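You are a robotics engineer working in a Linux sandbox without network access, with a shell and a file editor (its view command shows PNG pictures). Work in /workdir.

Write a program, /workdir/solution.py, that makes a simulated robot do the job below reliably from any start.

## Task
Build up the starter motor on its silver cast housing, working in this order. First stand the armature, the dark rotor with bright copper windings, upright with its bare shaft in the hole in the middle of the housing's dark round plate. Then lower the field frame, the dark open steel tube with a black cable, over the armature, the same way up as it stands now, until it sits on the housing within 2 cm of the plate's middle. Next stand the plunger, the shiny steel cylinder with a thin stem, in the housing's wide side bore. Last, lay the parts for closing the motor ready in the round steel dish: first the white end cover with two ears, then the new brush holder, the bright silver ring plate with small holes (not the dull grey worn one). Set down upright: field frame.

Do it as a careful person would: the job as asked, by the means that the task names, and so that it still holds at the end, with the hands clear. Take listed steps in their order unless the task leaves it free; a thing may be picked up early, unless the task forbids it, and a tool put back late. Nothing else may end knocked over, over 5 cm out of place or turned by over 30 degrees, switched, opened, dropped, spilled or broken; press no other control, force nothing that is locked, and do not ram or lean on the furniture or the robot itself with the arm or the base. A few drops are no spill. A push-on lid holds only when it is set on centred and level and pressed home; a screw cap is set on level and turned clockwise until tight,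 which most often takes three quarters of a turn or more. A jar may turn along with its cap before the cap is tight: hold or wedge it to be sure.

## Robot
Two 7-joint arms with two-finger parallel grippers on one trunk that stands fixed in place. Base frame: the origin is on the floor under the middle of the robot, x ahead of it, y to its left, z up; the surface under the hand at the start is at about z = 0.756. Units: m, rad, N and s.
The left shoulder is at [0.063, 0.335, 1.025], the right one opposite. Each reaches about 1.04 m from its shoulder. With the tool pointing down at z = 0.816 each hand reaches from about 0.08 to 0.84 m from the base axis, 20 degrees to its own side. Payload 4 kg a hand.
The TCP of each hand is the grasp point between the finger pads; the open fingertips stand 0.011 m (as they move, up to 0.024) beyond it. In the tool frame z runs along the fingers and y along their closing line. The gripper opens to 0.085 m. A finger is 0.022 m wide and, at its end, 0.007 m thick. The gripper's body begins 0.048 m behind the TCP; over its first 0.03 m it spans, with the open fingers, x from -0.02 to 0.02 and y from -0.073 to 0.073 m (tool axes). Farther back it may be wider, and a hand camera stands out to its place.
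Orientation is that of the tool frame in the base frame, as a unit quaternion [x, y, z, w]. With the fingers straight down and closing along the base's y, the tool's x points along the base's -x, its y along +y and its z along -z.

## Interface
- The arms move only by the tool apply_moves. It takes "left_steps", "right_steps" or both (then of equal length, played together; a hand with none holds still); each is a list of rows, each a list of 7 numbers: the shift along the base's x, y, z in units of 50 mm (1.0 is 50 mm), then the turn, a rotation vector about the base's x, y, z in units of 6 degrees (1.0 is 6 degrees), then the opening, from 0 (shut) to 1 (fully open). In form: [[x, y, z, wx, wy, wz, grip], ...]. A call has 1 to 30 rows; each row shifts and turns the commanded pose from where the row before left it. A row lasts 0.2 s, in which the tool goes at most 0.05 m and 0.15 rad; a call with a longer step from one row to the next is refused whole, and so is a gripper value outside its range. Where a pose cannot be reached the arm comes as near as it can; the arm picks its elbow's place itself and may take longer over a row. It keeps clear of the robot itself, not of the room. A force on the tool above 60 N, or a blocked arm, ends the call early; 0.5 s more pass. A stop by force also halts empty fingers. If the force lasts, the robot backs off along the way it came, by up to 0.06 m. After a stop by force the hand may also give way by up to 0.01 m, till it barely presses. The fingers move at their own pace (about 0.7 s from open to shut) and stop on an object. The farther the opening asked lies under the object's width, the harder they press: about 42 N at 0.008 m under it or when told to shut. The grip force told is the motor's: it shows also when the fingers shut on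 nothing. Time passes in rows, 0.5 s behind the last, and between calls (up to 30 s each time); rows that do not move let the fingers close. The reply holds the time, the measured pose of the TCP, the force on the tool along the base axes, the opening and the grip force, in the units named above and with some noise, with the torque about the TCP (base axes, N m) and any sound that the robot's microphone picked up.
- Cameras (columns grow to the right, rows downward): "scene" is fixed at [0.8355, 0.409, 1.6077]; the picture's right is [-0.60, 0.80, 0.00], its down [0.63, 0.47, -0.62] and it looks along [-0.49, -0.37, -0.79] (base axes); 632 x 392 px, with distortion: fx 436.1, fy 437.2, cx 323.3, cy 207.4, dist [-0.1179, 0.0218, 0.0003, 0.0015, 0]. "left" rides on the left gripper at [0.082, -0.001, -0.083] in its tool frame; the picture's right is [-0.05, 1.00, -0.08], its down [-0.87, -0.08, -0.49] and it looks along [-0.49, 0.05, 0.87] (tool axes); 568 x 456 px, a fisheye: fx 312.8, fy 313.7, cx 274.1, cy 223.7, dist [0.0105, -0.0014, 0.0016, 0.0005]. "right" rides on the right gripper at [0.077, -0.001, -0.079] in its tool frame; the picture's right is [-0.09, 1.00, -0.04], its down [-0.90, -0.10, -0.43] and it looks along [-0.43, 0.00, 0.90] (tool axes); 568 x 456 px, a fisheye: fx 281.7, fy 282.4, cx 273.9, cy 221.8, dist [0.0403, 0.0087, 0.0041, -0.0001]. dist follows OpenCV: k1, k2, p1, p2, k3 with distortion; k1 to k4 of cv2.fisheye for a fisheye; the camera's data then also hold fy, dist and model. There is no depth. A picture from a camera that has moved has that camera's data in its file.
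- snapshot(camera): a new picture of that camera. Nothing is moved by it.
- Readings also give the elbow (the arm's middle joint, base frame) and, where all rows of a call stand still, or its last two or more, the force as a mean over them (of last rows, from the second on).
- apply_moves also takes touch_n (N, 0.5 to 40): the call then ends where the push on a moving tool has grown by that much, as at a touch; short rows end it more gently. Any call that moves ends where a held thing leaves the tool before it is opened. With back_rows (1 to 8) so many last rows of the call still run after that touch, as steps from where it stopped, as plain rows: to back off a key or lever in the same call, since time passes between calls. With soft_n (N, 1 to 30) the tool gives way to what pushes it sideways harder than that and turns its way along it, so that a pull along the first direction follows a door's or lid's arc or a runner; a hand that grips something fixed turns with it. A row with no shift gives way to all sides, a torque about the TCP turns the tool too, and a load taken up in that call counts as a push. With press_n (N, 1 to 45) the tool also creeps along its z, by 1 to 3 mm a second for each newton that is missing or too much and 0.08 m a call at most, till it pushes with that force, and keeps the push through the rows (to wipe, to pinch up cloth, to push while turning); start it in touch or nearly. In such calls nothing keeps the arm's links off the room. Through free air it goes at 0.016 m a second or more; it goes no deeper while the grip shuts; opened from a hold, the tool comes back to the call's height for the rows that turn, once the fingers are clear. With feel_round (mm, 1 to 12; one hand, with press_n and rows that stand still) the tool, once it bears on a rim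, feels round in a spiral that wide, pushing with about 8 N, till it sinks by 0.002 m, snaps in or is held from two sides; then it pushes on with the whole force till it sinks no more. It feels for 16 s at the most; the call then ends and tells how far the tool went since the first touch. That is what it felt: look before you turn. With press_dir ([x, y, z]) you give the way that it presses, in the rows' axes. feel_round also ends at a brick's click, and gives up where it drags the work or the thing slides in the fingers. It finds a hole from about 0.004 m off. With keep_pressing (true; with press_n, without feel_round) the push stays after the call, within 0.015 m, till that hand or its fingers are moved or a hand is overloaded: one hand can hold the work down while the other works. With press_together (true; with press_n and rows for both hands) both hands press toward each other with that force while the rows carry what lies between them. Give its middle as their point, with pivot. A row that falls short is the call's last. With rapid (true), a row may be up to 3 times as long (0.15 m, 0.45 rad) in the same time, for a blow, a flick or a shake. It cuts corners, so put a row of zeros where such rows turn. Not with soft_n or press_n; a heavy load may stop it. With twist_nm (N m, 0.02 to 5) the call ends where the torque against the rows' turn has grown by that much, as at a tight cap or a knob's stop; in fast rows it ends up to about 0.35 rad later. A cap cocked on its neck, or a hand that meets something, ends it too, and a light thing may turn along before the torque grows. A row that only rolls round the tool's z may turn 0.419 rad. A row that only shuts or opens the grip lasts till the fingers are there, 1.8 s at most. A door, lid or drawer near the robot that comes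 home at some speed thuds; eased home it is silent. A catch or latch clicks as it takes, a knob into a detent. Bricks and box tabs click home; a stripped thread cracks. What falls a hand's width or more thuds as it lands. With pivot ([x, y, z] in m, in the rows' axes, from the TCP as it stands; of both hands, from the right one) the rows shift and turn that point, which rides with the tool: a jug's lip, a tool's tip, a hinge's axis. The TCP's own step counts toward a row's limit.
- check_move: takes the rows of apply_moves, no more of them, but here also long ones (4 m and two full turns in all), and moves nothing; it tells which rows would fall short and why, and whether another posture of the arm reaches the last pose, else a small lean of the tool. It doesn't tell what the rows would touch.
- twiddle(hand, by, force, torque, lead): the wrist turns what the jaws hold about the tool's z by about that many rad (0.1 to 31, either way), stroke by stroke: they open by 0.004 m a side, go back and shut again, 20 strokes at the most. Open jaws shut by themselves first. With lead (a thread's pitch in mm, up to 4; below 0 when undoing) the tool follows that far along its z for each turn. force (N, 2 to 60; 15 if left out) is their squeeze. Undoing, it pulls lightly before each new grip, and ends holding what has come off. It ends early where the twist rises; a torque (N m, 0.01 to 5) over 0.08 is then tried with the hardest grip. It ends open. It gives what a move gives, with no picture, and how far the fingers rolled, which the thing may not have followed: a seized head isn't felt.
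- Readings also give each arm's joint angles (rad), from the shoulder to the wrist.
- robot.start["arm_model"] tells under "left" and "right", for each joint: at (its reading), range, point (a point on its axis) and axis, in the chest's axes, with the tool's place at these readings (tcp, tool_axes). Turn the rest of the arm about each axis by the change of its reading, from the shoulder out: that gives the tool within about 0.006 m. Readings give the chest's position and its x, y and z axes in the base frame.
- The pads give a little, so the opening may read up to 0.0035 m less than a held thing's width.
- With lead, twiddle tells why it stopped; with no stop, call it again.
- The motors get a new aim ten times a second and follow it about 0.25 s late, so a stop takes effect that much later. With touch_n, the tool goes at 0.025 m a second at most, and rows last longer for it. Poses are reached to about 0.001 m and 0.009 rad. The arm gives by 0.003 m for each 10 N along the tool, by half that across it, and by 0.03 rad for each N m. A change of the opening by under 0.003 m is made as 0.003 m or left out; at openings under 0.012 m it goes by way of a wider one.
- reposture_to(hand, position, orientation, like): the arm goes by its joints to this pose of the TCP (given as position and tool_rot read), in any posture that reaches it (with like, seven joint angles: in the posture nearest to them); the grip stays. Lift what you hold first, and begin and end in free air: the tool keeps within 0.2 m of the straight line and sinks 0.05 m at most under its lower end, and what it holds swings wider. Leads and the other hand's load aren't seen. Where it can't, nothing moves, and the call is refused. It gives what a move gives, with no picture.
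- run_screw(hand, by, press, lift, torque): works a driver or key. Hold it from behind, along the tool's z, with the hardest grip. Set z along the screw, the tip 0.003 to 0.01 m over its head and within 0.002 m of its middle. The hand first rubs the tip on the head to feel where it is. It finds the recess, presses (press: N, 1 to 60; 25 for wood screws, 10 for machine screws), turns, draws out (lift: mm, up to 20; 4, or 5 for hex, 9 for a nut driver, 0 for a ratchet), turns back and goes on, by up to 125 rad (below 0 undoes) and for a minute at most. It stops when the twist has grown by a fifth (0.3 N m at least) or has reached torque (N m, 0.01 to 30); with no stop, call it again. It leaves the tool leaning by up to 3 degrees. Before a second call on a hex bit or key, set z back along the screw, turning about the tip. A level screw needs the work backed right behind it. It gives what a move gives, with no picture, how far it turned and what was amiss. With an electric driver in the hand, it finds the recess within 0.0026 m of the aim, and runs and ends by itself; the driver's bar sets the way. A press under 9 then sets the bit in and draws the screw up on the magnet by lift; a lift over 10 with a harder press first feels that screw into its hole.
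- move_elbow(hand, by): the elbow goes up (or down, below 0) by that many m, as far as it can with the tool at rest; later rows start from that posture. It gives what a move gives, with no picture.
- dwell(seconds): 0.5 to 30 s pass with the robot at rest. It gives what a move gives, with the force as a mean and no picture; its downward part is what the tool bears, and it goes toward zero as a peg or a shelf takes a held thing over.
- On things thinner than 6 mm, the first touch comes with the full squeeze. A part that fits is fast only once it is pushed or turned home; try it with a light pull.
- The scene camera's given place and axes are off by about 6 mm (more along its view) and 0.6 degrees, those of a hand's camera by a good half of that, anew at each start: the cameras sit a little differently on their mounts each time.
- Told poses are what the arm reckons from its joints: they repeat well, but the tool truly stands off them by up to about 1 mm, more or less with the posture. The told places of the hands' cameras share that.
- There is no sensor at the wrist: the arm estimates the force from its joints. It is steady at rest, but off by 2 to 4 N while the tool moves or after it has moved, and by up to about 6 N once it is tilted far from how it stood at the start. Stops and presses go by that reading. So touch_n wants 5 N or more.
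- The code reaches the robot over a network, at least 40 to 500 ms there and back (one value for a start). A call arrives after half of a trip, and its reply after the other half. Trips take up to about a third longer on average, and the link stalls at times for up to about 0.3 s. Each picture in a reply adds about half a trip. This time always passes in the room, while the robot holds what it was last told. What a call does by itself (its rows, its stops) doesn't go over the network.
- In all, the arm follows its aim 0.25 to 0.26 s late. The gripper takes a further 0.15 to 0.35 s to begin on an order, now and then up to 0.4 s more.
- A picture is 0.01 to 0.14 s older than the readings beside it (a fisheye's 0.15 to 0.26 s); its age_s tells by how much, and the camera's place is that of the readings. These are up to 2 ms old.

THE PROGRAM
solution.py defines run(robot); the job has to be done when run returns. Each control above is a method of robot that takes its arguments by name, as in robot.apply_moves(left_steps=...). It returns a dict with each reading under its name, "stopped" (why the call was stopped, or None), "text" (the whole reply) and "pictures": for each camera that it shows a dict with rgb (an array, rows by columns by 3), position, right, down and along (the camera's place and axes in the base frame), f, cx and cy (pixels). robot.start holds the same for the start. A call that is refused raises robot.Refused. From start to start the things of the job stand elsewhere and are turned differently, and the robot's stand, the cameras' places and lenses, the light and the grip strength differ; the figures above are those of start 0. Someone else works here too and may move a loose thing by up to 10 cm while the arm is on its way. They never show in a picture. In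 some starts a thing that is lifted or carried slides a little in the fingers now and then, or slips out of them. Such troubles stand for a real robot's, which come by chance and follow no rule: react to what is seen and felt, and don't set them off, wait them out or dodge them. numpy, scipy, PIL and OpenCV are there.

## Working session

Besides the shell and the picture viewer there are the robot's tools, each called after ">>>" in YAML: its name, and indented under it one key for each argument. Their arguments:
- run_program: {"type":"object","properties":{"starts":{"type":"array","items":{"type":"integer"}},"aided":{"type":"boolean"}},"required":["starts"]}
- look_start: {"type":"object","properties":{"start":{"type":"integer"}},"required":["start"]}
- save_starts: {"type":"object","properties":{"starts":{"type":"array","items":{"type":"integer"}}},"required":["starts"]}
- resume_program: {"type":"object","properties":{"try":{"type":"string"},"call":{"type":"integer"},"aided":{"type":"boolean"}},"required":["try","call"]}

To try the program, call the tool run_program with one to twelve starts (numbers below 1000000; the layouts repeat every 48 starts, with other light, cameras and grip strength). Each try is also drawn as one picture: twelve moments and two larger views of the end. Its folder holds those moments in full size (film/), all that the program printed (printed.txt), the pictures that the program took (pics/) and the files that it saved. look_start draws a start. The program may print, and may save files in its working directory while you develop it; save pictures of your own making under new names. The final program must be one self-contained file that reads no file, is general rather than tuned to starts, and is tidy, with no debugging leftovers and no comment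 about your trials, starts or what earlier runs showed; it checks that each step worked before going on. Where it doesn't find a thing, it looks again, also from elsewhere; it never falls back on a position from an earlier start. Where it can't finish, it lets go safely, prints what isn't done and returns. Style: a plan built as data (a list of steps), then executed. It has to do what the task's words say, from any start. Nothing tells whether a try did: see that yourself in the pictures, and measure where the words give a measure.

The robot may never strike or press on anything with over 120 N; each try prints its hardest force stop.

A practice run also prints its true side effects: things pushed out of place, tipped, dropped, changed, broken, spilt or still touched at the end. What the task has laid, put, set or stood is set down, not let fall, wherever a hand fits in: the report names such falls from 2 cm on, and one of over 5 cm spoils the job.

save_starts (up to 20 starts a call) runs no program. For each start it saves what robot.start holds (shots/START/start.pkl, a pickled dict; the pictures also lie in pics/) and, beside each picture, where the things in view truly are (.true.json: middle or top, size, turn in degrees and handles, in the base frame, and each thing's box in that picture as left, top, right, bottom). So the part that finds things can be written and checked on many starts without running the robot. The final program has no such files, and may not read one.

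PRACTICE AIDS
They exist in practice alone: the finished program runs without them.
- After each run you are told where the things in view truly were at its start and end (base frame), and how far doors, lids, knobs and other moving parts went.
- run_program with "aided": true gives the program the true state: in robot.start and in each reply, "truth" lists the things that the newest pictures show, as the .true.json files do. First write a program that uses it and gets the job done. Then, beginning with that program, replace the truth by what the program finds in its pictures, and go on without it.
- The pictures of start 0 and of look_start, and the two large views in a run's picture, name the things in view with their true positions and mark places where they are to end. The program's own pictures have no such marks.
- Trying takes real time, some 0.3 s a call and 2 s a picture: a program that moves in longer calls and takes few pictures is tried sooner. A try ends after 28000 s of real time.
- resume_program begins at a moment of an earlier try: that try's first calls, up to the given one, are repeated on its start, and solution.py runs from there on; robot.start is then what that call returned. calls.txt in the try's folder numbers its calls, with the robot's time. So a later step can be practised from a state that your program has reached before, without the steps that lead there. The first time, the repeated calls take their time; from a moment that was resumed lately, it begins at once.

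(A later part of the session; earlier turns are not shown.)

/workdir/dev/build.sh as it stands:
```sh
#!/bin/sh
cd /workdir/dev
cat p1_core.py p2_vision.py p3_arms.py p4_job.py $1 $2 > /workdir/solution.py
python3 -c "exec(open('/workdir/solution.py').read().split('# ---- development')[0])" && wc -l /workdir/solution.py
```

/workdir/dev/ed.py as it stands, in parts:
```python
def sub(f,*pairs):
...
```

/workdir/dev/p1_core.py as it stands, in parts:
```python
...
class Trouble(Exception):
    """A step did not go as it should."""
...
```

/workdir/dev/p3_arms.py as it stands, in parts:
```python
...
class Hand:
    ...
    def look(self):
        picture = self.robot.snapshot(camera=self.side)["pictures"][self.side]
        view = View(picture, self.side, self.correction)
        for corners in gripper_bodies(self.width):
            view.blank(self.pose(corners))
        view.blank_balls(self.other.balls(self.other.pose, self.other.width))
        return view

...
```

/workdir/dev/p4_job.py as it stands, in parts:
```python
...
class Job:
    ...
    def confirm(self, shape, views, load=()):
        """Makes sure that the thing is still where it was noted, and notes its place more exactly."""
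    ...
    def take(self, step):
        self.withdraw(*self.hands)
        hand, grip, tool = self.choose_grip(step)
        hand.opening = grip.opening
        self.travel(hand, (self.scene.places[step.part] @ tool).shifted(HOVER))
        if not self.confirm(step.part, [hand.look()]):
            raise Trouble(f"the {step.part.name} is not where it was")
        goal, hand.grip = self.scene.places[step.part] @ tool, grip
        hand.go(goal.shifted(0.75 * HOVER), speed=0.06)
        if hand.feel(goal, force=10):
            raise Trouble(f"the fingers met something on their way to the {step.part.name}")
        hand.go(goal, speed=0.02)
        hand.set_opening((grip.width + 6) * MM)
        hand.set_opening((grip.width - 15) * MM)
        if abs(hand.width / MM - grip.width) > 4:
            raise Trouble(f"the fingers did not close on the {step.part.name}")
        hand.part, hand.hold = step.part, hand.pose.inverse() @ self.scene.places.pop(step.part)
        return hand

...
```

```bash
cd /workdir/dev; cat ed.py; cat show.py; cat lib.py; cat mock.py; python3 - <<'E'
from ed import sub
sub('p4_job.py', '''        if not self.confirm(step.part, [hand.look()]):
            raise Trouble(f"the {step.part.name} is not where it was")
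''', '''        self.confirm(step.part, [hand.look()])
''')
E
./build.sh p9_debug.py; ls /workdir/runs
```

```text
def sub(f,*pairs):
    s=open('/workdir/dev/'+f).read()
    for a,b in zip(pairs[::2],pairs[1::2]):
        if isinstance(a,tuple):
            assert s.count(a[0])==1,(s.count(a[0]),a[0]);i=s.index(a[0]);j=s.index(a[1],i) if a[1] else len(s);s=s[:i]+b+s[j:]
        else:
            assert s.count(a)==1,(s.count(a),a);s=s.replace(a,b)
    open('/workdir/dev/'+f,'w').write(s)
# show.py RUN k [part:half] view numbers
from lib import *
run,k=sys.argv[1],int(sys.argv[2]);args=sys.argv[3:];part=half=None
if ':' in args[0]: n,half=args.pop(0).split(':');part=globals()[n];half=int(half)
sel=[i for a in args for i in range(int(a.split('-')[0]),int(a.split('-')[-1])+1)]
ims=[overlay(v,list(v.places.items()),k,half,at=v.places[part].along(part.height*.6) if part else None) for v in views(run,sel)]
save('a.png',tile(ims,max(1,min(len(ims),1800//ims[0].shape[1]))))
from common import *
exec(''.join(open(f'/workdir/dev/{n}.py').read() for n in('p1_core','p2_vision','p3_arms','p4_job')))
import time,sys
np.set_printoptions(precision=1,suppress=True,linewidth=200)
BY={s.name:s for s in SHAPES}
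def rundir(run): return glob.glob(f'/workdir/runs/{int(run):03d}_*')[0]
def picfile(f,corr=None):
    side=f[:-4].split('_')[-1]
    p=json.load(open(f[:-4]+'.json'));p['rgb']=cv2.imread(f)[...,::-1]
    return View(p,side,corr[side] if corr else None)
def pic(run,n,corr=None): return picfile(glob.glob(f'{rundir(run)}/pics/{n:03d}_*.png')[0],corr)
def views(run,sel=None):
    d=rundir(run);D=pickle.load(open(d+'/views.pkl','rb'))
    F=sorted((f for f in glob.glob(d+'/pics/*.png') if not os.path.basename(f).startswith('000_')),key=lambda f:int(os.path.basename(f).split('_')[0]));out=[]
    for n in (range(len(D['views'])) if sel is None else sel):
        side,at,axes,bits,pl=D['views'][n];v=picfile(F[n]);assert v.side==side
        v.pose=Pose(at,axes);v.clear=np.unpackbits(bits)[:v.clear.size].reshape(v.clear.shape).astype(np.float32);v.places={BY[k]:Pose(*p) for k,p in pl.items()};v.n=n;v.bench=D['bench'];out.append(v)
    return out
def P_(p): return f"{p.at*1000} z{p.z*57.3} x{bearing(p.axes[:,0]):.0f}"
def overlay(v,items,k=3,half=None,others=(),gam=.7,at=None):
    im=cv2.resize((255*(v.rgb/255)**gam*(1-(1-v.clear[...,None])*[0,.25,.25])).astype(np.uint8),None,fx=k,fy=k,interpolation=cv2.INTER_CUBIC)
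    for sh,pose in items:
        pts,_,_,tone=outline(sh,pose,v.pose.at);ok=in_sight(pts,v,[*items,*others])
        for p,t in zip(v.project(pts)[ok],tone[ok]): cv2.circle(im,tuple(np.round((p+.5)*k-.5).astype(int).tolist()),1 if k>1 else 0,{1:(0,255,0),-1:(255,0,0),0:(0,200,255)}[int(t)],-1)
    if half:
        c=np.round(v.project(items[0][1].along(items[0][0].height*.6) if at is None else at)*k).astype(int);im=np.pad(im,((half*k,)*2,(half*k,)*2,(0,0)));c=np.clip(c,0,[v.rgb.shape[1]*k,v.rgb.shape[0]*k]);im=im[c[1]:c[1]+2*half*k,c[0]:c[0]+2*half*k].copy()
    cv2.putText(im,f"{getattr(v,'n','')} {v.side}",(5,16),0,.5,(255,255,0),2)
    return im
from lib import *
class Robot:
    class Refused(Exception): pass
    def __init__(s,start): s.start=start;s.r={k:v for k,v in start.items() if k!='pictures'}
    def check_move(s,**k): return {}
    def apply_moves(s,left_steps=None,right_steps=None,**k):
        side='left' if left_steps else 'right'
        for row in left_steps or right_steps:
            assert length(row[:3])<=1 and length(row[3:6])*6<=8.59,row
            s.r[side+'_position']=np.array(s.r[side+'_position'])+.05*np.array(row[:3])
            s.r[side+'_tool_rot']=(Rotation.from_rotvec(np.array(row[3:6])*6,degrees=True)*Rotation.from_quat(s.r[side+'_tool_rot'])).as_quat()
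            s.r[side+'_gripper_width']=min(row[6]*.085+.004,.085);s.r['t']+=.2
        return dict(s.r)
def world(s):
    T=truth(s)
    if s+48<60:
        for k,v in truth(s+48).items(): T.setdefault(k,v)
    job=Job(Robot(load(s)));sc=job.scene;b=sc.bench=T['drive housing']['foot_top_z'][0]
    at=lambda n:np.array([*T[n].get('centre',T[n].get('top'))[:2],b])
    hy=T['drive housing']['yaw']
    pl=at('drive housing')+.0496*heading(hy+21.6)
    sc.note(PLATE,Pose(pl));sc.note(BORE,Pose(pl+.115*heading(hy+202.2)))
    fy=T['field frame']['yaw'];f=at('field frame')-.009*heading(fy)
    cy=bearing(np.array(T['field lead']['corners'][0])-f) if 'field lead' in T else fy-25
    sc.note(FRAME,Pose(f,turn(UP,cy)));sc.note(ARMATURE,Pose(at('armature')))
    sc.note(COVER,Pose(at('end cover'),turn(UP,T['end cover']['yaw'])));sc.note(HOLDER,Pose(at('brush holder')))
    sc.note(DISH,Pose(at('steel parts dish') if 'steel parts dish' in T else np.array([.37,.42,b])))
    ax=turn(UP,T['solenoid plunger']['yaw']+90)@turn([0,1,0],-90)
    sc.note(PLUNGER,Pose(at('solenoid plunger')+.0113*UP-.05*ax[:,2],ax))
    for h in job.hands: h.look=lambda:None
    return job
def desc(p): return f"{bearing(p.axes[:,0]):4.0f}/{angle_between(p.z,-UP):2.0f}"
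if __name__=='__main__':
  for s in map(int,sys.argv[1:]):
    if 'drive housing' not in truth(s): continue
    job=world(s);sc=job.scene;out=f'{s:2d}';t0=time.time()
    for h in job.hands: h.go(h.home)
    try:
        for st in PLAN:
            job.withdraw(*job.hands)
            h,g,tool=job.choose_grip(st);p=sc.places[st.part]@tool
            c=sc.cost(h,p,g.opening,(st.part,));h.opening=g.opening
            job.travel(h,p.shifted(HOVER));h.go(p);h.part,h.hold,h.grip=st.part,tool.inverse(),g;sc.places.pop(st.part);h.set_opening(g.width*MM)
            c2,spin=job.placings(st,h,h.hold,g.opening)[0];goal=st.goal(sc.places[st.seat],spin)
            out+=f" | {h.side[0]}{g.pitch:3d} {desc(p)} {c:.1f}>{desc(goal@tool)} {c2:.1f}"
            if st.part is FRAME: out+=f" c{bearing(goal.axes[:,0]):4.0f}"
            job.travel(h,(goal@tool).shifted((st.stroke+12)*MM*UP));h.claims=[goal@tool,(goal@tool).shifted(HOVER)]
            if st.close_fit:
                job.watch(h.other,(h.pose@h.hold).at,np.cross(UP,h.pose.axes[:,1]));out+=f" w{desc(h.other.pose)}"
            h.go(goal@tool)
            if st.close_fit: out+=f" g{sc.room(h.other,h.other.pose)*100:.0f}"
            job.release(h);sc.note(st.part,goal)
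        job.withdraw(*job.hands)
    except Trouble as e: out+=' TROUBLE '+str(e)
    print(out,f'{time.time()-t0:.0f}s',flush=True)
1182 /workdir/solution.py
004_start0
005_start0
006_start0
007_start0
008_start0
```

>>> run_program:
  starts: [0,3,16,21]
  aided: true

```text
start 0: the program ran to its end; ended at 614 s after 425 calls; force stops 0; side effects: none; picture: runs/009_start0/film.png
truly, at the start (base frame, m): armature middle [0.485, -0.312, 0.861], turned -4.0 degrees; housing bearing bore top [0.553, -0.092, 0.796], turned -84.0 degrees; field frame middle [0.545, 0.143, 0.823], turned -160.0 degrees; field frame seat top [0.553, -0.092, 0.838], turned -84.0 degrees; solenoid plunger middle [0.431, -0.201, 0.767], turned -83.0 degrees; end cover middle [0.563, 0.299, 0.775], turned 100.0 degrees; screw dish top [0.408, 0.341, 0.77], turned -44.0 degrees; brush holder middle [0.388, 0.121, 0.765], turned -43.0 degrees; field lead middle [0.484, 0.164, 0.797]; drive housing middle [0.53, -0.048, 0.799], turned -84.0 degrees; number two carbon brush middle [0.402, 0.136, 0.764], slid to -0.0 (shut 0.0, open 0.007); steel parts dish middle [0.408, 0.341, 0.777], turned -44.0 degrees
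truly, at the end (base frame, m): armature middle [0.553, -0.092, 0.901], turned 10.0 degrees; field frame middle [0.558, -0.098, 0.905], turned -54.0 degrees; field frame seat top [0.553, -0.092, 0.838], turned -84.0 degrees; solenoid plunger middle [0.503, 0.013, 0.823], turned -92.0 degrees; end cover middle [0.405, 0.35, 0.789], turned 41.0 degrees; screw dish top [0.412, 0.333, 0.77], turned -48.0 degrees; brush holder middle [0.422, 0.31, 0.797], turned -24.0 degrees; foil seal middle [0.793, -0.37, 0.825], its own corners [[0.778, -0.335, 0.824], [0.771, -0.4, 0.825], [0.808, -0.405, 0.824], [0.815, -0.339, 0.825]], 100% lying open; field lead middle [0.555, -0.163, 0.878]; empty pail handle middle [0.317, 0.691, 0.912], turned to -0.0 degrees (shut 0.0, open 236.0); grease tin middle [0.781, -0.369, 0.8], turned -84.0 degrees; empty pail middle [0.394, 0.666, 0.881], turned 162.0 degrees; six by eighty-five millimetre hex bolt middle [0.768, -0.238, 0.76], turned 83.0 degrees; emery strip middle [0.858, -0.332, 0.759], its own corners [[0.813, -0.31, 0.757], [0.868, -0.381, 0.756], [0.903, -0.354, 0.759], [0.847, -0.283, 0.761]], 100% lying open; alternator rotor middle [0.947, -0.526, 0.9], turned -84.0 degrees; screw bag middle [0.899, -0.433, 0.759]
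truly, parts that move: number two carbon brush slides from 0 (shut) to 7 (open) mm: -0 at the start, -0 to -0 on the way, -0 at the end; number one carbon brush slides from 0 (shut) to 7 (open) mm: -0 at the start, -0 to -0 on the way, -0 at the end; shift lever turns from 0 (shut) to 25 (open) degrees: -0 at the start, -0 to -0 on the way, -0 at the end; number three carbon brush slides from 0 (shut) to 7 (open) mm: -0 at the start, -0 to -0 on the way, -0 at the end; number four carbon brush slides from 0 (shut) to 7 (open) mm: -0 at the start, -0 to -0 on the way, -0 at the end; empty pail handle turns from 0 (shut) to 236 (open) degrees: -0 at the start, -0 to -0 on the way, -0 at the end
lay the new brush holder in the dish: the brush holder does not go down into its seat
lay the new brush holder in the dish: the brush holder does not go down into its seat
lay the new brush holder in the dish: the brush holder does not go down into its seat
lay the new brush holder in the dish: the brush holder does not go down into its seat
lay the new brush holder in the dish: the brush holder is nowhere to be seen
Traceback (most recent call last):
  File "solution.py", line 1177, in run
    _run(robot)
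    ~~~~^^^^^^^
  File "solution.py", line 1124, in run
    job.carry_out(step)
    ~~~~~~~~~~~~~^^^^^^
  File "solution.py", line 1117, in carry_out
    raise Trouble(f"it did not work in {ATTEMPTS} attempts")
<run_path>.Trouble: it did not work in 6 attempts

start 3: the program ran to its end; ended at 147 s after 83 calls; force stops 0; side effects: field frame is still touched; picture: runs/009_start3/film.png
truly, at the start (base frame, m): armature middle [0.486, -0.228, 0.864], turned 8.0 degrees; housing bearing bore top [0.625, -0.048, 0.799], turned -87.0 degrees; field frame middle [0.621, 0.229, 0.826], turned -87.0 degrees; field frame seat top [0.625, -0.048, 0.841], turned -87.0 degrees; solenoid plunger middle [0.498, -0.151, 0.77], turned -85.0 degrees; end cover middle [0.692, 0.368, 0.778], turned -178.0 degrees; screw dish top [0.489, 0.254, 0.773], turned -84.0 degrees; brush holder middle [0.449, 0.045, 0.768], turned 0.0 degrees; drive housing middle [0.604, -0.002, 0.802], turned -87.0 degrees; number one carbon brush middle [0.47, 0.045, 0.767], slid to -0.0 (shut 0.0, open 0.007); number two carbon brush middle [0.449, 0.066, 0.767], slid to -0.0 (shut 0.0, open 0.007); field lead middle [0.584, 0.176, 0.8]; steel parts dish middle [0.489, 0.254, 0.78], turned -84.0 degrees
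truly, at the end (base frame, m): armature middle [0.625, -0.048, 0.904], turned 56.0 degrees; field frame middle [0.588, 0.191, 0.828], turned -86.0 degrees; field frame seat top [0.625, -0.048, 0.841], turned -87.0 degrees; solenoid plunger middle [0.498, -0.151, 0.77], turned -85.0 degrees; plunger bore top [0.575, 0.056, 0.777], turned -87.0 degrees; end cover middle [0.692, 0.368, 0.778], turned -178.0 degrees; screw dish top [0.489, 0.254, 0.773], turned -84.0 degrees; brush holder middle [0.449, 0.045, 0.768], turned 0.0 degrees; field lead middle [0.552, 0.137, 0.8]; steel parts dish middle [0.489, 0.254, 0.78], turned -84.0 degrees; shift lever middle [0.579, 0.046, 0.793], turned to -0.0 degrees (shut 0.0, open 25.0); number one carbon brush middle [0.47, 0.045, 0.767], slid to -0.0 (shut 0.0, open 0.007); drive housing middle [0.604, -0.002, 0.802], turned -87.0 degrees; empty pail middle [0.547, 0.741, 0.87], turned 83.0 degrees; empty pail handle middle [0.556, 0.813, 0.899], turned to -0.0 degrees (shut 0.0, open 236.0); large impact socket middle [0.958, 0.361, 0.778], turned -35.0 degrees
truly, parts that move: number one carbon brush slides from 0 (shut) to 7 (open) mm: -0 at the start, -0 to -0 on the way, -0 at the end; number two carbon brush slides from 0 (shut) to 7 (open) mm: -0 at the start, -0 to -0 on the way, -0 at the end; number four carbon brush slides from 0 (shut) to 7 (open) mm: -0 at the start, -0 to -0 on the way, -0 at the end; shift lever turns from 0 (shut) to 25 (open) degrees: -0 at the start, -0 to -0 on the way, -0 at the end; number three carbon brush slides from 0 (shut) to 7 (open) mm: -0 at the start, -0 to -0 on the way, -0 at the end; empty pail handle turns from 0 (shut) to 236 (open) degrees: -0 at the start, -0 to -0 on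 the way, -0 at the end
lower the field frame over the armature: stopped in row 8 (right hand): the arm was blocked; the commanded pose is now the measured one
lower the field frame over the armature: stopped in row 8 (right hand): the arm was blocked; the commanded pose is now the measured one
lower the field frame over the armature: stopped in row 8 (right hand): the arm was blocked; the commanded pose is now the measured one
lower the field frame over the armature: stopped in row 7 (right hand): the arm was blocked; the commanded pose is now the measured one
lower the field frame over the armature: the field frame cannot be brought to the housing
lower the field frame over the armature: the field frame cannot be brought to the housing
Traceback (most recent call last):
  File "solution.py", line 1177, in run
    _run(robot)
    ~~~~^^^^^^^
  File "solution.py", line 1124, in run
    job.carry_out(step)
    ~~~~~~~~~~~~~^^^^^^
  File "solution.py", line 1117, in carry_out
    raise Trouble(f"it did not work in {ATTEMPTS} attempts")
<run_path>.Trouble: it did not work in 6 attempts

start 16: the program ran to its end; ended at 413 s after 227 calls; force stops 0; side effects: grease tin was pushed out of place; grease tin is still touched; picture: runs/009_start16/film.png
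truly, at the start (base frame, m): armature middle [0.505, -0.58, 0.871], turned -128.0 degrees; housing bearing bore top [0.572, -0.182, 0.805], turned -97.0 degrees; field frame middle [0.606, 0.07, 0.833], turned 46.0 degrees; field frame seat top [0.572, -0.182, 0.847], turned -97.0 degrees; solenoid plunger middle [0.429, -0.261, 0.776], turned -95.0 degrees; end cover middle [0.882, 0.356, 0.784], turned 76.0 degrees; screw dish top [0.521, 0.294, 0.779], turned -118.0 degrees; brush holder middle [0.507, 0.069, 0.775], turned 171.0 degrees; drive housing middle [0.56, -0.133, 0.808], turned -97.0 degrees; shift lever middle [0.543, -0.081, 0.8], turned to -0.0 degrees (shut 0.0, open 25.0); number four carbon brush middle [0.511, 0.09, 0.774], slid to -0.0 (shut 0.0, open 0.007); number three carbon brush middle [0.528, 0.066, 0.774], slid to -0.0 (shut 0.0, open 0.007); steel parts dish middle [0.521, 0.294, 0.786], turned -118.0 degrees; field lead middle [0.67, 0.079, 0.807]; six by eighty-five millimetre hex bolt middle [0.75, -0.372, 0.769], turned 71.0 degrees; foil seal middle [0.745, -0.506, 0.834], its own corners [[0.738, -0.469, 0.833], [0.717, -0.53, 0.834], [0.753, -0.543, 0.834], [0.774, -0.481, 0.834]], 100% lying open
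truly, at the end (base frame, m): armature middle [0.572, -0.181, 0.911], turned -83.0 degrees; field frame middle [0.58, -0.183, 0.915], turned -4.0 degrees; solenoid plunger middle [0.541, -0.07, 0.834], turned 1.0 degrees; end cover middle [0.512, 0.305, 0.798], turned -166.0 degrees; screw dish top [0.521, 0.288, 0.779], turned -117.0 degrees; brush holder middle [0.543, 0.268, 0.805], turned -160.0 degrees; foil seal middle [0.769, -0.523, 0.84], its own corners [[0.763, -0.486, 0.845], [0.741, -0.547, 0.843], [0.775, -0.56, 0.834], [0.798, -0.499, 0.837]], 100% lying open; grease tin middle [0.749, -0.515, 0.819], turned -97.0 degrees; screw bag middle [0.862, -0.593, 0.769]; four by twelve millimetre screw middle [0.856, -0.526, 0.768], turned 59.0 degrees; five by thirty millimetre hex bolt middle [0.867, -0.537, 0.77], turned 118.0 degrees; scrap pail handle middle [0.902, -0.654, 0.862], turned to -0.0 degrees (shut 0.0, open 236.0); emery strip middle [0.817, -0.482, 0.768], its own corners [[0.778, -0.451, 0.766], [0.816, -0.532, 0.765], [0.856, -0.514, 0.768], [0.817, -0.432, 0.77]], 100% lying open; alternator rotor middle [0.861, -0.693, 0.908], turned -97.0 degrees; alternator casing middle [0.868, -0.698, 0.843], turned -97.0 degrees; scrap pail middle [0.9, -0.719, 0.848], turned 88.0 degrees
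truly, parts that move: shift lever turns from 0 (shut) to 25 (open) degrees: -0 at the start, -0 to -0 on the way, -0 at the end; number four carbon brush slides from 0 (shut) to 7 (open) mm: -0 at the start, -0 to -0 on the way, -0 at the end; number three carbon brush slides from 0 (shut) to 7 (open) mm: -0 at the start, -0 to -0 on the way, -0 at the end; number two carbon brush slides from 0 (shut) to 7 (open) mm: -0 at the start, -0 to -0 on the way, -0 at the end; number one carbon brush slides from 0 (shut) to 7 (open) mm: -0 at the start, -0 to -0 on the way, -0 at the end; empty pail handle turns from 0 (shut) to 236 (open) degrees: -0 at the start, -0 to -0 on the way, -0 at the end; impact wrench anvil turns from 0 (shut) to 360 (open) degrees: 0 at the start, 0 to 0 on the way, 0 at the end; scrap pail handle turns from 0 (shut) to 236 (open) degrees: -0 at the start, -0 to -0 on the way, -0 at the end
lower the field frame over the armature: the left arm fell short of its aim
lay the new brush holder in the dish: the right arm fell short of its aim
lay the new brush holder in the dish: the right arm fell short of its aim
lay the new brush holder in the dish: the right arm fell short of its aim
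lay the new brush holder in the dish: the right arm fell short of its aim
lay the new brush holder in the dish: the right arm fell short of its aim
Traceback (most recent call last):
  File "solution.py", line 1177, in run
    _run(robot)
    ~~~~^^^^^^^
  File "solution.py", line 1124, in run
    job.carry_out(step)
    ~~~~~~~~~~~~~^^^^^^
  File "solution.py", line 1117, in carry_out
    raise Trouble(f"it did not work in {ATTEMPTS} attempts")
<run_path>.Trouble: it did not work in 6 attempts

start 21: the program ran to its end; ended at 680 s after 439 calls; force stops 0; side effects: none; picture: runs/009_start21/film.png
truly, at the start (base frame, m): armature middle [0.41, -0.451, 0.867], turned -151.0 degrees; housing bearing bore top [0.6, -0.22, 0.801], turned -97.0 degrees; field frame middle [0.64, 0.092, 0.829], turned 174.0 degrees; field frame seat top [0.6, -0.22, 0.843], turned -97.0 degrees; solenoid plunger middle [0.457, -0.3, 0.772], turned -95.0 degrees; end cover middle [0.719, 0.187, 0.78], turned -98.0 degrees; screw dish top [0.577, 0.316, 0.775], turned -159.0 degrees; brush holder middle [0.539, 0.043, 0.771], turned 93.0 degrees; drive housing middle [0.587, -0.172, 0.804], turned -97.0 degrees; number one carbon brush middle [0.538, 0.064, 0.77], slid to -0.0 (shut 0.0, open 0.007); field lead middle [0.593, 0.137, 0.802]; number four carbon brush middle [0.56, 0.044, 0.77], slid to -0.0 (shut 0.0, open 0.007)
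truly, at the end (base frame, m): armature middle [0.601, -0.218, 0.907], turned -121.0 degrees; field frame middle [0.609, -0.212, 0.914], turned 32.0 degrees; field frame seat top [0.6, -0.22, 0.843], turned -97.0 degrees; solenoid plunger middle [0.575, -0.107, 0.829], turned -14.0 degrees; end cover middle [0.588, 0.308, 0.794], turned -125.0 degrees; screw dish top [0.577, 0.316, 0.775], turned -159.0 degrees; brush holder middle [0.539, 0.043, 0.771], turned 93.0 degrees; field lead middle [0.673, -0.22, 0.886]; empty pail handle middle [0.548, 0.572, 0.907], turned to -0.0 degrees (shut 0.0, open 236.0); drive housing middle [0.587, -0.172, 0.804], turned -97.0 degrees; empty pail middle [0.617, 0.543, 0.878], turned 157.0 degrees; foil seal middle [0.773, -0.544, 0.83], its own corners [[0.766, -0.507, 0.829], [0.744, -0.569, 0.83], [0.78, -0.582, 0.83], [0.802, -0.52, 0.83]], 100% lying open; six by eighty-five millimetre hex bolt middle [0.778, -0.41, 0.765], turned 70.0 degrees; grease tin middle [0.761, -0.541, 0.805], turned -97.0 degrees
truly, parts that move: number one carbon brush slides from 0 (shut) to 7 (open) mm: -0 at the start, -0 to -0 on the way, -0 at the end; number four carbon brush slides from 0 (shut) to 7 (open) mm: -0 at the start, -0 to -0 on the way, -0 at the end; empty pail handle turns from 0 (shut) to 236 (open) degrees: -0 at the start, -0 to -0 on the way, -0 at the end; number three carbon brush slides from 0 (shut) to 7 (open) mm: -0 at the start, -0 to -0 on the way, -0 at the end; shift lever turns from 0 (shut) to 25 (open) degrees: -0 at the start, -0 to -0 on the way, -0 at the end; number two carbon brush slides from 0 (shut) to 7 (open) mm: -0 at the start, -0 to -0 on the way, -0 at the end
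lay the end cover in the dish: the end cover has slipped from the fingers
lay the end cover in the dish: the end cover is not where it was
lay the end cover in the dish: the end cover is nowhere to be seen
lay the end cover in the dish: the end cover is nowhere to be seen
lay the end cover in the dish: the end cover is nowhere to be seen
lay the end cover in the dish: the end cover is nowhere to be seen
Traceback (most recent call last):
  File "solution.py", line 1177, in run
    _run(robot)
    ~~~~^^^^^^^
  File "solution.py", line 1124, in run
    job.carry_out(step)
    ~~~~~~~~~~~~~^^^^^^
  File "solution.py", line 1117, in carry_out
    raise Trouble(f"it did not work in {ATTEMPTS} attempts")
<run_path>.Trouble: it did not work in 6 attempts
```

```bash
cd /workdir/runs; ls; grep -v '^ *[0-9.]* *[lr] ' 009_start0/log.txt | grep -v 'look\|TRUTH' | cut -c1-190 | head -90
```

```text
004_start0
005_start0
006_start0
007_start0
008_start0
009_start0
009_start16
009_start21
009_start3
  53.7 bundle 667 [-1.5 -2.2 -0.9 -2.2  3.  -1.6] [ -1.5  -2.1 -10.8   0.3  -1.6   4.1]
  53.7 spot housing [552.9 -91.5 757.3] z[-0.  -0.  57.3] x-0 [0.77, 0.21, 0.19, 0.17] 0.9s
  53.7 spot side bore [498.7  10.  757.3] z[-0.   0.  57.3] x-0 [0.8, 0.22] 0.5s
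  53.7 spot field frame [553.2 146.5 757.3] z[-0.  -0.  57.3] x177 [0.76, 0.37, 0.36, 0.29, 0.26, 0.26] 2.1s
  53.7 spot armature [ 484.8 -311.1  757.3] z[-0.  -0.  57.3] x0 [0.72, 0.41, 0.35, 0.24, 0.23, 0.2] 2.2s
  53.7 spot end cover [562.8 299.6 757.3] z[-0.   0.  57.3] x99 [0.87, 0.25, 0.23, 0.21] 0.8s
  53.7 spot brush holder [388.6 121.5 757.3] z[ 0.  -0.  57.3] x-0 [0.98, 0.24, 0.22, 0.0] 0.7s
  53.7 spot dish [408.6 340.9 757.3] z[ 0.  -0.  57.3] x0 [0.87, 0.43, 0.36, 0.29] 0.8s
  53.7 spot plunger [ 481.7 -192.3  768.6] z[-56.7  -8.2  -0. ] x8 [0.78, 0.6, 0.44, 0.43, 0.41, 0.39] 1.2s
  53.7 bench 0.7563635125911041 
        housing [552.9 -91.6 756.4] z[-0.  -0.  57.3] x-0 
        side bore [498.6  10.1 756.4] z[-0.   0.  57.3] x0 
        field frame [553.2 146.6 756.4] z[-0.  -0.  57.3] x177 
        armature [ 484.7 -311.2  756.4] z[-0.  -0.  57.3] x0 
        end cover [562.9 299.8 756.4] z[-0.   0.  57.3] x99 
        brush holder [388.4 121.5 756.4] z[ 0.  -0.  57.3] x0 
        dish [408.3 341.  756.4] z[ 0.  -0.  57.3] x0 
        plunger [ 481.4 -192.8  767.7] z[-56.7  -8.   -0. ] x8
  73.2 GRIP armature right 185 0 [ 484.7 -311.2  956.3] z[  0.    0.  -57.3] x0 0.9s
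  77.7    confirm armature [0.73] [ 0.3 -0.6  0. ]
  98.1    confirm housing [0.8] [-0.5  0.8 -0. ]
  98.1    hold [  0.8   1.2 200.6] z[ -0.2  -0.3 -57.3] x0 -> [  0.7   0.1 201.5] z[ -0.4  -0.3 -57.3] x0 [0.76, 0.75, 0.51, 0.46, 0.45, 0.41]
 109.4 SEATED armature [0.64, 0.53, 0.47, 0.39, 0.34, 0.32] [-0.3  0.4 -2.1] z[ 0.1 -0.5 57.3] x15
 118.7 GRIP field frame right 115 -48 [552.6 146.7 871.9] z[ 40.5 -13.2 -38.3] x-18 0.3s
 124.6    confirm field frame [0.69] [-0.9 -0.3 -0. ]
 148.2    confirm housing [0.6] [-0.4 -1.3  0. ]
 148.2    hold [-85.2   0.6  78.3] z[ 42.5  -0.2 -38.4] x158 -> [-78.1   0.2  90.8] z[ 36.9  -0.2 -43.9] x160 [0.68, 0.68, 0.68, 0.56, 0.56, 0.52]
 150.4    confirm housing [0.74] [ 0.8 -0.1 -0. ]
 150.4    hold [-78.1   0.2  90.8] z[ 36.9  -0.2 -43.9] x160 -> [-77.    0.3  89.3] z[ 36.7  -0.1 -44. ] x161 [0.78, 0.69, 0.58, 0.43, 0.42, 0.41]
 166.8 SEATED field frame [0.68, 0.68, 0.68, 0.68, 0.68, 0.68] [-0.   0.1 -1.3] z[ 0.   0.2 57.3] x-75
 176.6 GRIP plunger left 71 -55 [ 399.4 -204.4  784.5] z[ 32.5   4.6 -46.9] x-172 0.1s
 183.6    confirm plunger [0.59] [-0.7 -1.   0. ]
 212.2    confirm side bore [0.66] [-1.2 -0.8 -0. ]
 212.2    hold [-57.5  -0.7  61.8] z[ 46.7   0.4 -33.2] x1 -> [-56.9  -0.6  62.6] z[ 46.5   0.4 -33.5] x1 [0.78, 0.65, 0.64, 0.57, 0.54, 0.52]
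 225.7 SEATED plunger [0.55, 0.44, 0.41, 0.38, 0.35, 0.31] [-0.1  0.2  0. ] z[ 6.9  4.1 56.7] x-90
 236.3 GRIP end cover left 32 0 [562.9 299.8 805.8] z[  0.   -0.  -57.3] x9 0.2s
 241.0    confirm end cover [0.83] [-0.4 -0.8  0. ]
 255.4    confirm dish [0.66] [-0.6 -0.2  0. ]
 255.4    hold [-0.3  0.  50.1] z[  0.3   0.  -57.3] x-90 -> [-0.3  0.3 50.7] z[ -0.3   0.  -57.3] x-90 [0.81, 0.81, 0.48, 0.48, 0.39, 0.35]
 265.1 SEATED end cover [0.82, 0.82, 0.82, 0.82, 0.82, 0.82] [ 0.4  0.4 -0.5] z[ 0.1 -0.  57.3] x45
 268.8 GRIP brush holder left 17 0 [388.4 121.5 778.9] z[ -0.    0.  -57.3] x-30 1.1s
 274.5    confirm brush holder [0.95] [-1.  -0.3  0. ]
 287.7    confirm dish [0.76] [-0.3  0.  -0. ]
 287.7    hold [-0.1 -0.1 23.5] z[  0.1   0.1 -57.3] x-30 -> [ 3.5 -0.1 19.6] z[ -1.9   0.1 -57.3] x-30 [0.51, 0.3, 0.3, 0.3, 0.3, 0.27]
 293.8    confirm dish [0.77] [-0.7 -0.3  0. ]
 293.8    hold [ 3.5 -0.1 19.6] z[ -1.9   0.1 -57.3] x-30 -> [ 4.1 -0.  19.1] z[ -2.6   0.1 -57.2] x-30 [0.57, 0.4, 0.4, 0.39, 0.39, 0.35]
 298.0    confirm dish [0.69] [ 0.1 -0.  -0. ]
 298.0    hold [ 4.1 -0.  19.1] z[ -2.6   0.1 -57.2] x-30 -> [ 4.7 -0.2 18.7] z[ -3.1   0.1 -57.2] x-30 [0.56, 0.38, 0.38, 0.35, 0.35, 0.32]
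 302.3    confirm dish [0.72] [ 0.1 -0.1 -0. ]
 302.3    hold [ 4.7 -0.2 18.7] z[ -3.1   0.1 -57.2] x-30 -> [ 5.2 -0.1 18.1] z[ -3.5   0.1 -57.2] x-30 [0.55, 0.37, 0.37, 0.37, 0.37, 0.32]
 306.6    confirm dish [0.72] [ 0. -0. -0.]
 306.6    hold [ 5.2 -0.1 18.1] z[ -3.5   0.1 -57.2] x-30 -> [ 5.  -0.2 18. ] z[ -3.6   0.1 -57.2] x-30 [0.56, 0.37, 0.37, 0.33, 0.33, 0.3]
 310.9    confirm dish [0.69] [0.3 0.3 0. ]
 310.9    hold [ 5.  -0.2 18. ] z[ -3.6   0.1 -57.2] x-30 -> [ 5.2 -0.1 18.3] z[ -3.5   0.1 -57.2] x-30 [0.55, 0.36, 0.36, 0.35, 0.35, 0.33]
 315.2    confirm dish [0.66] [0.1 0.1 0. ]
 315.2    hold [ 5.2 -0.1 18.3] z[ -3.5   0.1 -57.2] x-30 -> [ 5.3 -0.3 18.2] z[ -3.5   0.1 -57.2] x-30 [0.48, 0.39, 0.39, 0.37, 0.37, 0.33]
 319.5    confirm dish [0.71] [-0.  -0.2  0. ]
 319.5    hold [ 5.3 -0.3 18.2] z[ -3.5   0.1 -57.2] x-30 -> [ 5.1 -0.2 18.5] z[ -3.4   0.1 -57.2] x-30 [0.56, 0.39, 0.39, 0.36, 0.36, 0.3]
 323.9    confirm dish [0.66] [-0.1 -0.  -0. ]
 323.9    hold [ 5.1 -0.2 18.5] z[ -3.4   0.1 -57.2] x-30 -> [ 5.3 -0.2 18.2] z[ -3.5   0.1 -57.2] x-30 [0.54, 0.37, 0.37, 0.35, 0.35, 0.32]
 328.2    confirm dish [0.69] [-0.  -0.1 -0. ]
 328.2    hold [ 5.3 -0.2 18.2] z[ -3.5   0.1 -57.2] x-30 -> [ 5.5 -0.2 18. ] z[ -3.5   0.1 -57.2] x-30 [0.54, 0.37, 0.37, 0.35, 0.35, 0.3]
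 332.7 TROUBLE the brush holder does not go down into its seat []
 335.4    confirm dish [0.77] [ 0.9 -0.1 -0. ]
 335.4    hold [ 5.5 -0.2 18. ] z[ -3.5   0.1 -57.2] x-30 -> [ 4.8 -0.2 18.7] z[ -3.1   0.1 -57.2] x-30 [0.58, 0.37, 0.37, 0.35, 0.35, 0.29]
 341.4    confirm dish [0.72] [ 0.1 -0.7  0. ]
 341.4    hold [ 4.8 -0.2 18.7] z[ -3.1   0.1 -57.2] x-30 -> [ 4.4  0.1 19. ] z[ -2.7   0.1 -57.2] x-30 [0.56, 0.47, 0.47, 0.32, 0.32, 0.3]
 345.6    confirm dish [0.74] [-0.2  0.2 -0. ]
 345.6    hold [ 4.4  0.1 19. ] z[ -2.7   0.1 -57.2] x-30 -> [ 3.4 -0.  19.5] z[ -2.3   0.1 -57.3] x-30 [0.67, 0.58, 0.58, 0.32, 0.32, 0.27]
 349.9    confirm dish [0.73] [-0.1  0.2  0. ]
 349.9    hold [ 3.4 -0.  19.5] z[ -2.3   0.1 -57.3] x-30 -> [ 3.3  0.  19.9] z[ -2.1   0.1 -57.3] x-30 [0.64, 0.51, 0.51, 0.34, 0.34, 0.33]
 354.2    confirm dish [0.71] [ 0.1 -0.4  0. ]
 354.2    hold [ 3.3  0.  19.9] z[ -2.1   0.1 -57.3] x-30 -> [ 3.4  0.2 20. ] z[ -2.1   0.1 -57.3] x-30 [0.67, 0.4, 0.4, 0.35, 0.35, 0.31]
 358.5    confirm dish [0.77] [-0.1 -0.   0. ]
 358.5    hold [ 3.4  0.2 20. ] z[ -2.1   0.1 -57.3] x-30 -> [ 3.1  0.3 20.1] z[ -1.8   0.1 -57.3] x-30 [0.65, 0.5, 0.5, 0.32, 0.32, 0.28]
 362.8    confirm dish [0.73] [ 0.4 -0.2  0. ]
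 362.8    hold [ 3.1  0.3 20.1] z[ -1.8   0.1 -57.3] x-30 -> [ 3.   0.4 20.3] z[ -1.9   0.1 -57.3] x-30 [0.66, 0.49, 0.49, 0.35, 0.35, 0.32]
 367.1    confirm dish [0.73] [-0.2 -0.   0. ]
 367.1    hold [ 3.   0.4 20.3] z[ -1.9   0.1 -57.3] x-30 -> [ 2.8  0.3 20.1] z[ -1.8   0.1 -57.3] x-30 [0.66, 0.52, 0.52, 0.29, 0.29, 0.29]
 371.6    confirm dish [0.76] [ 0.3 -0.1  0. ]
 371.6    hold [ 2.8  0.3 20.1] z[ -1.8   0.1 -57.3] x-30 -> [ 3.   0.4 20.1] z[ -1.8   0.1 -57.3] x-30 [0.63, 0.47, 0.47, 0.38, 0.38, 0.3]
 375.8    confirm dish [0.68] [-0.3 -0.   0. ]
 375.8    hold [ 3.   0.4 20.1] z[ -1.8   0.1 -57.3] x-30 -> [ 2.7  0.4 20.5] z[ -1.8   0.1 -57.3] x-30 [0.63, 0.54, 0.54, 0.36, 0.36, 0.29]
 380.4 TROUBLE the brush holder does not go down into its seat []
 383.1    confirm dish [0.82] [ 1.3 -0.  -0. ]
 383.1    hold [ 2.7  0.4 20.5] z[ -1.8   0.1 -57.3] x-30 -> [ 4.5  0.2 18.9] z[ -2.9   0.1 -57.2] x-30 [0.51, 0.31, 0.31, 0.27, 0.27, 0.2]
 389.1    confirm dish [0.67] [-0.4 -0.3 -0. ]
 389.1    hold [ 4.5  0.2 18.9] z[ -2.9   0.1 -57.2] x-30 -> [ 4.7  0.1 18.2] z[ -3.1   0.1 -57.2] x-30 [0.54, 0.4, 0.4, 0.35, 0.35, 0.32]
 393.3    confirm dish [0.7] [ 0.3 -0.1 -0. ]
 393.3    hold [ 4.7  0.1 18.2] z[ -3.1   0.1 -57.2] x-30 -> [ 5.4 -0.  18.4] z[ -3.5   0.1 -57.2] x-30 [0.55, 0.36, 0.36, 0.36, 0.36, 0.33]
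```

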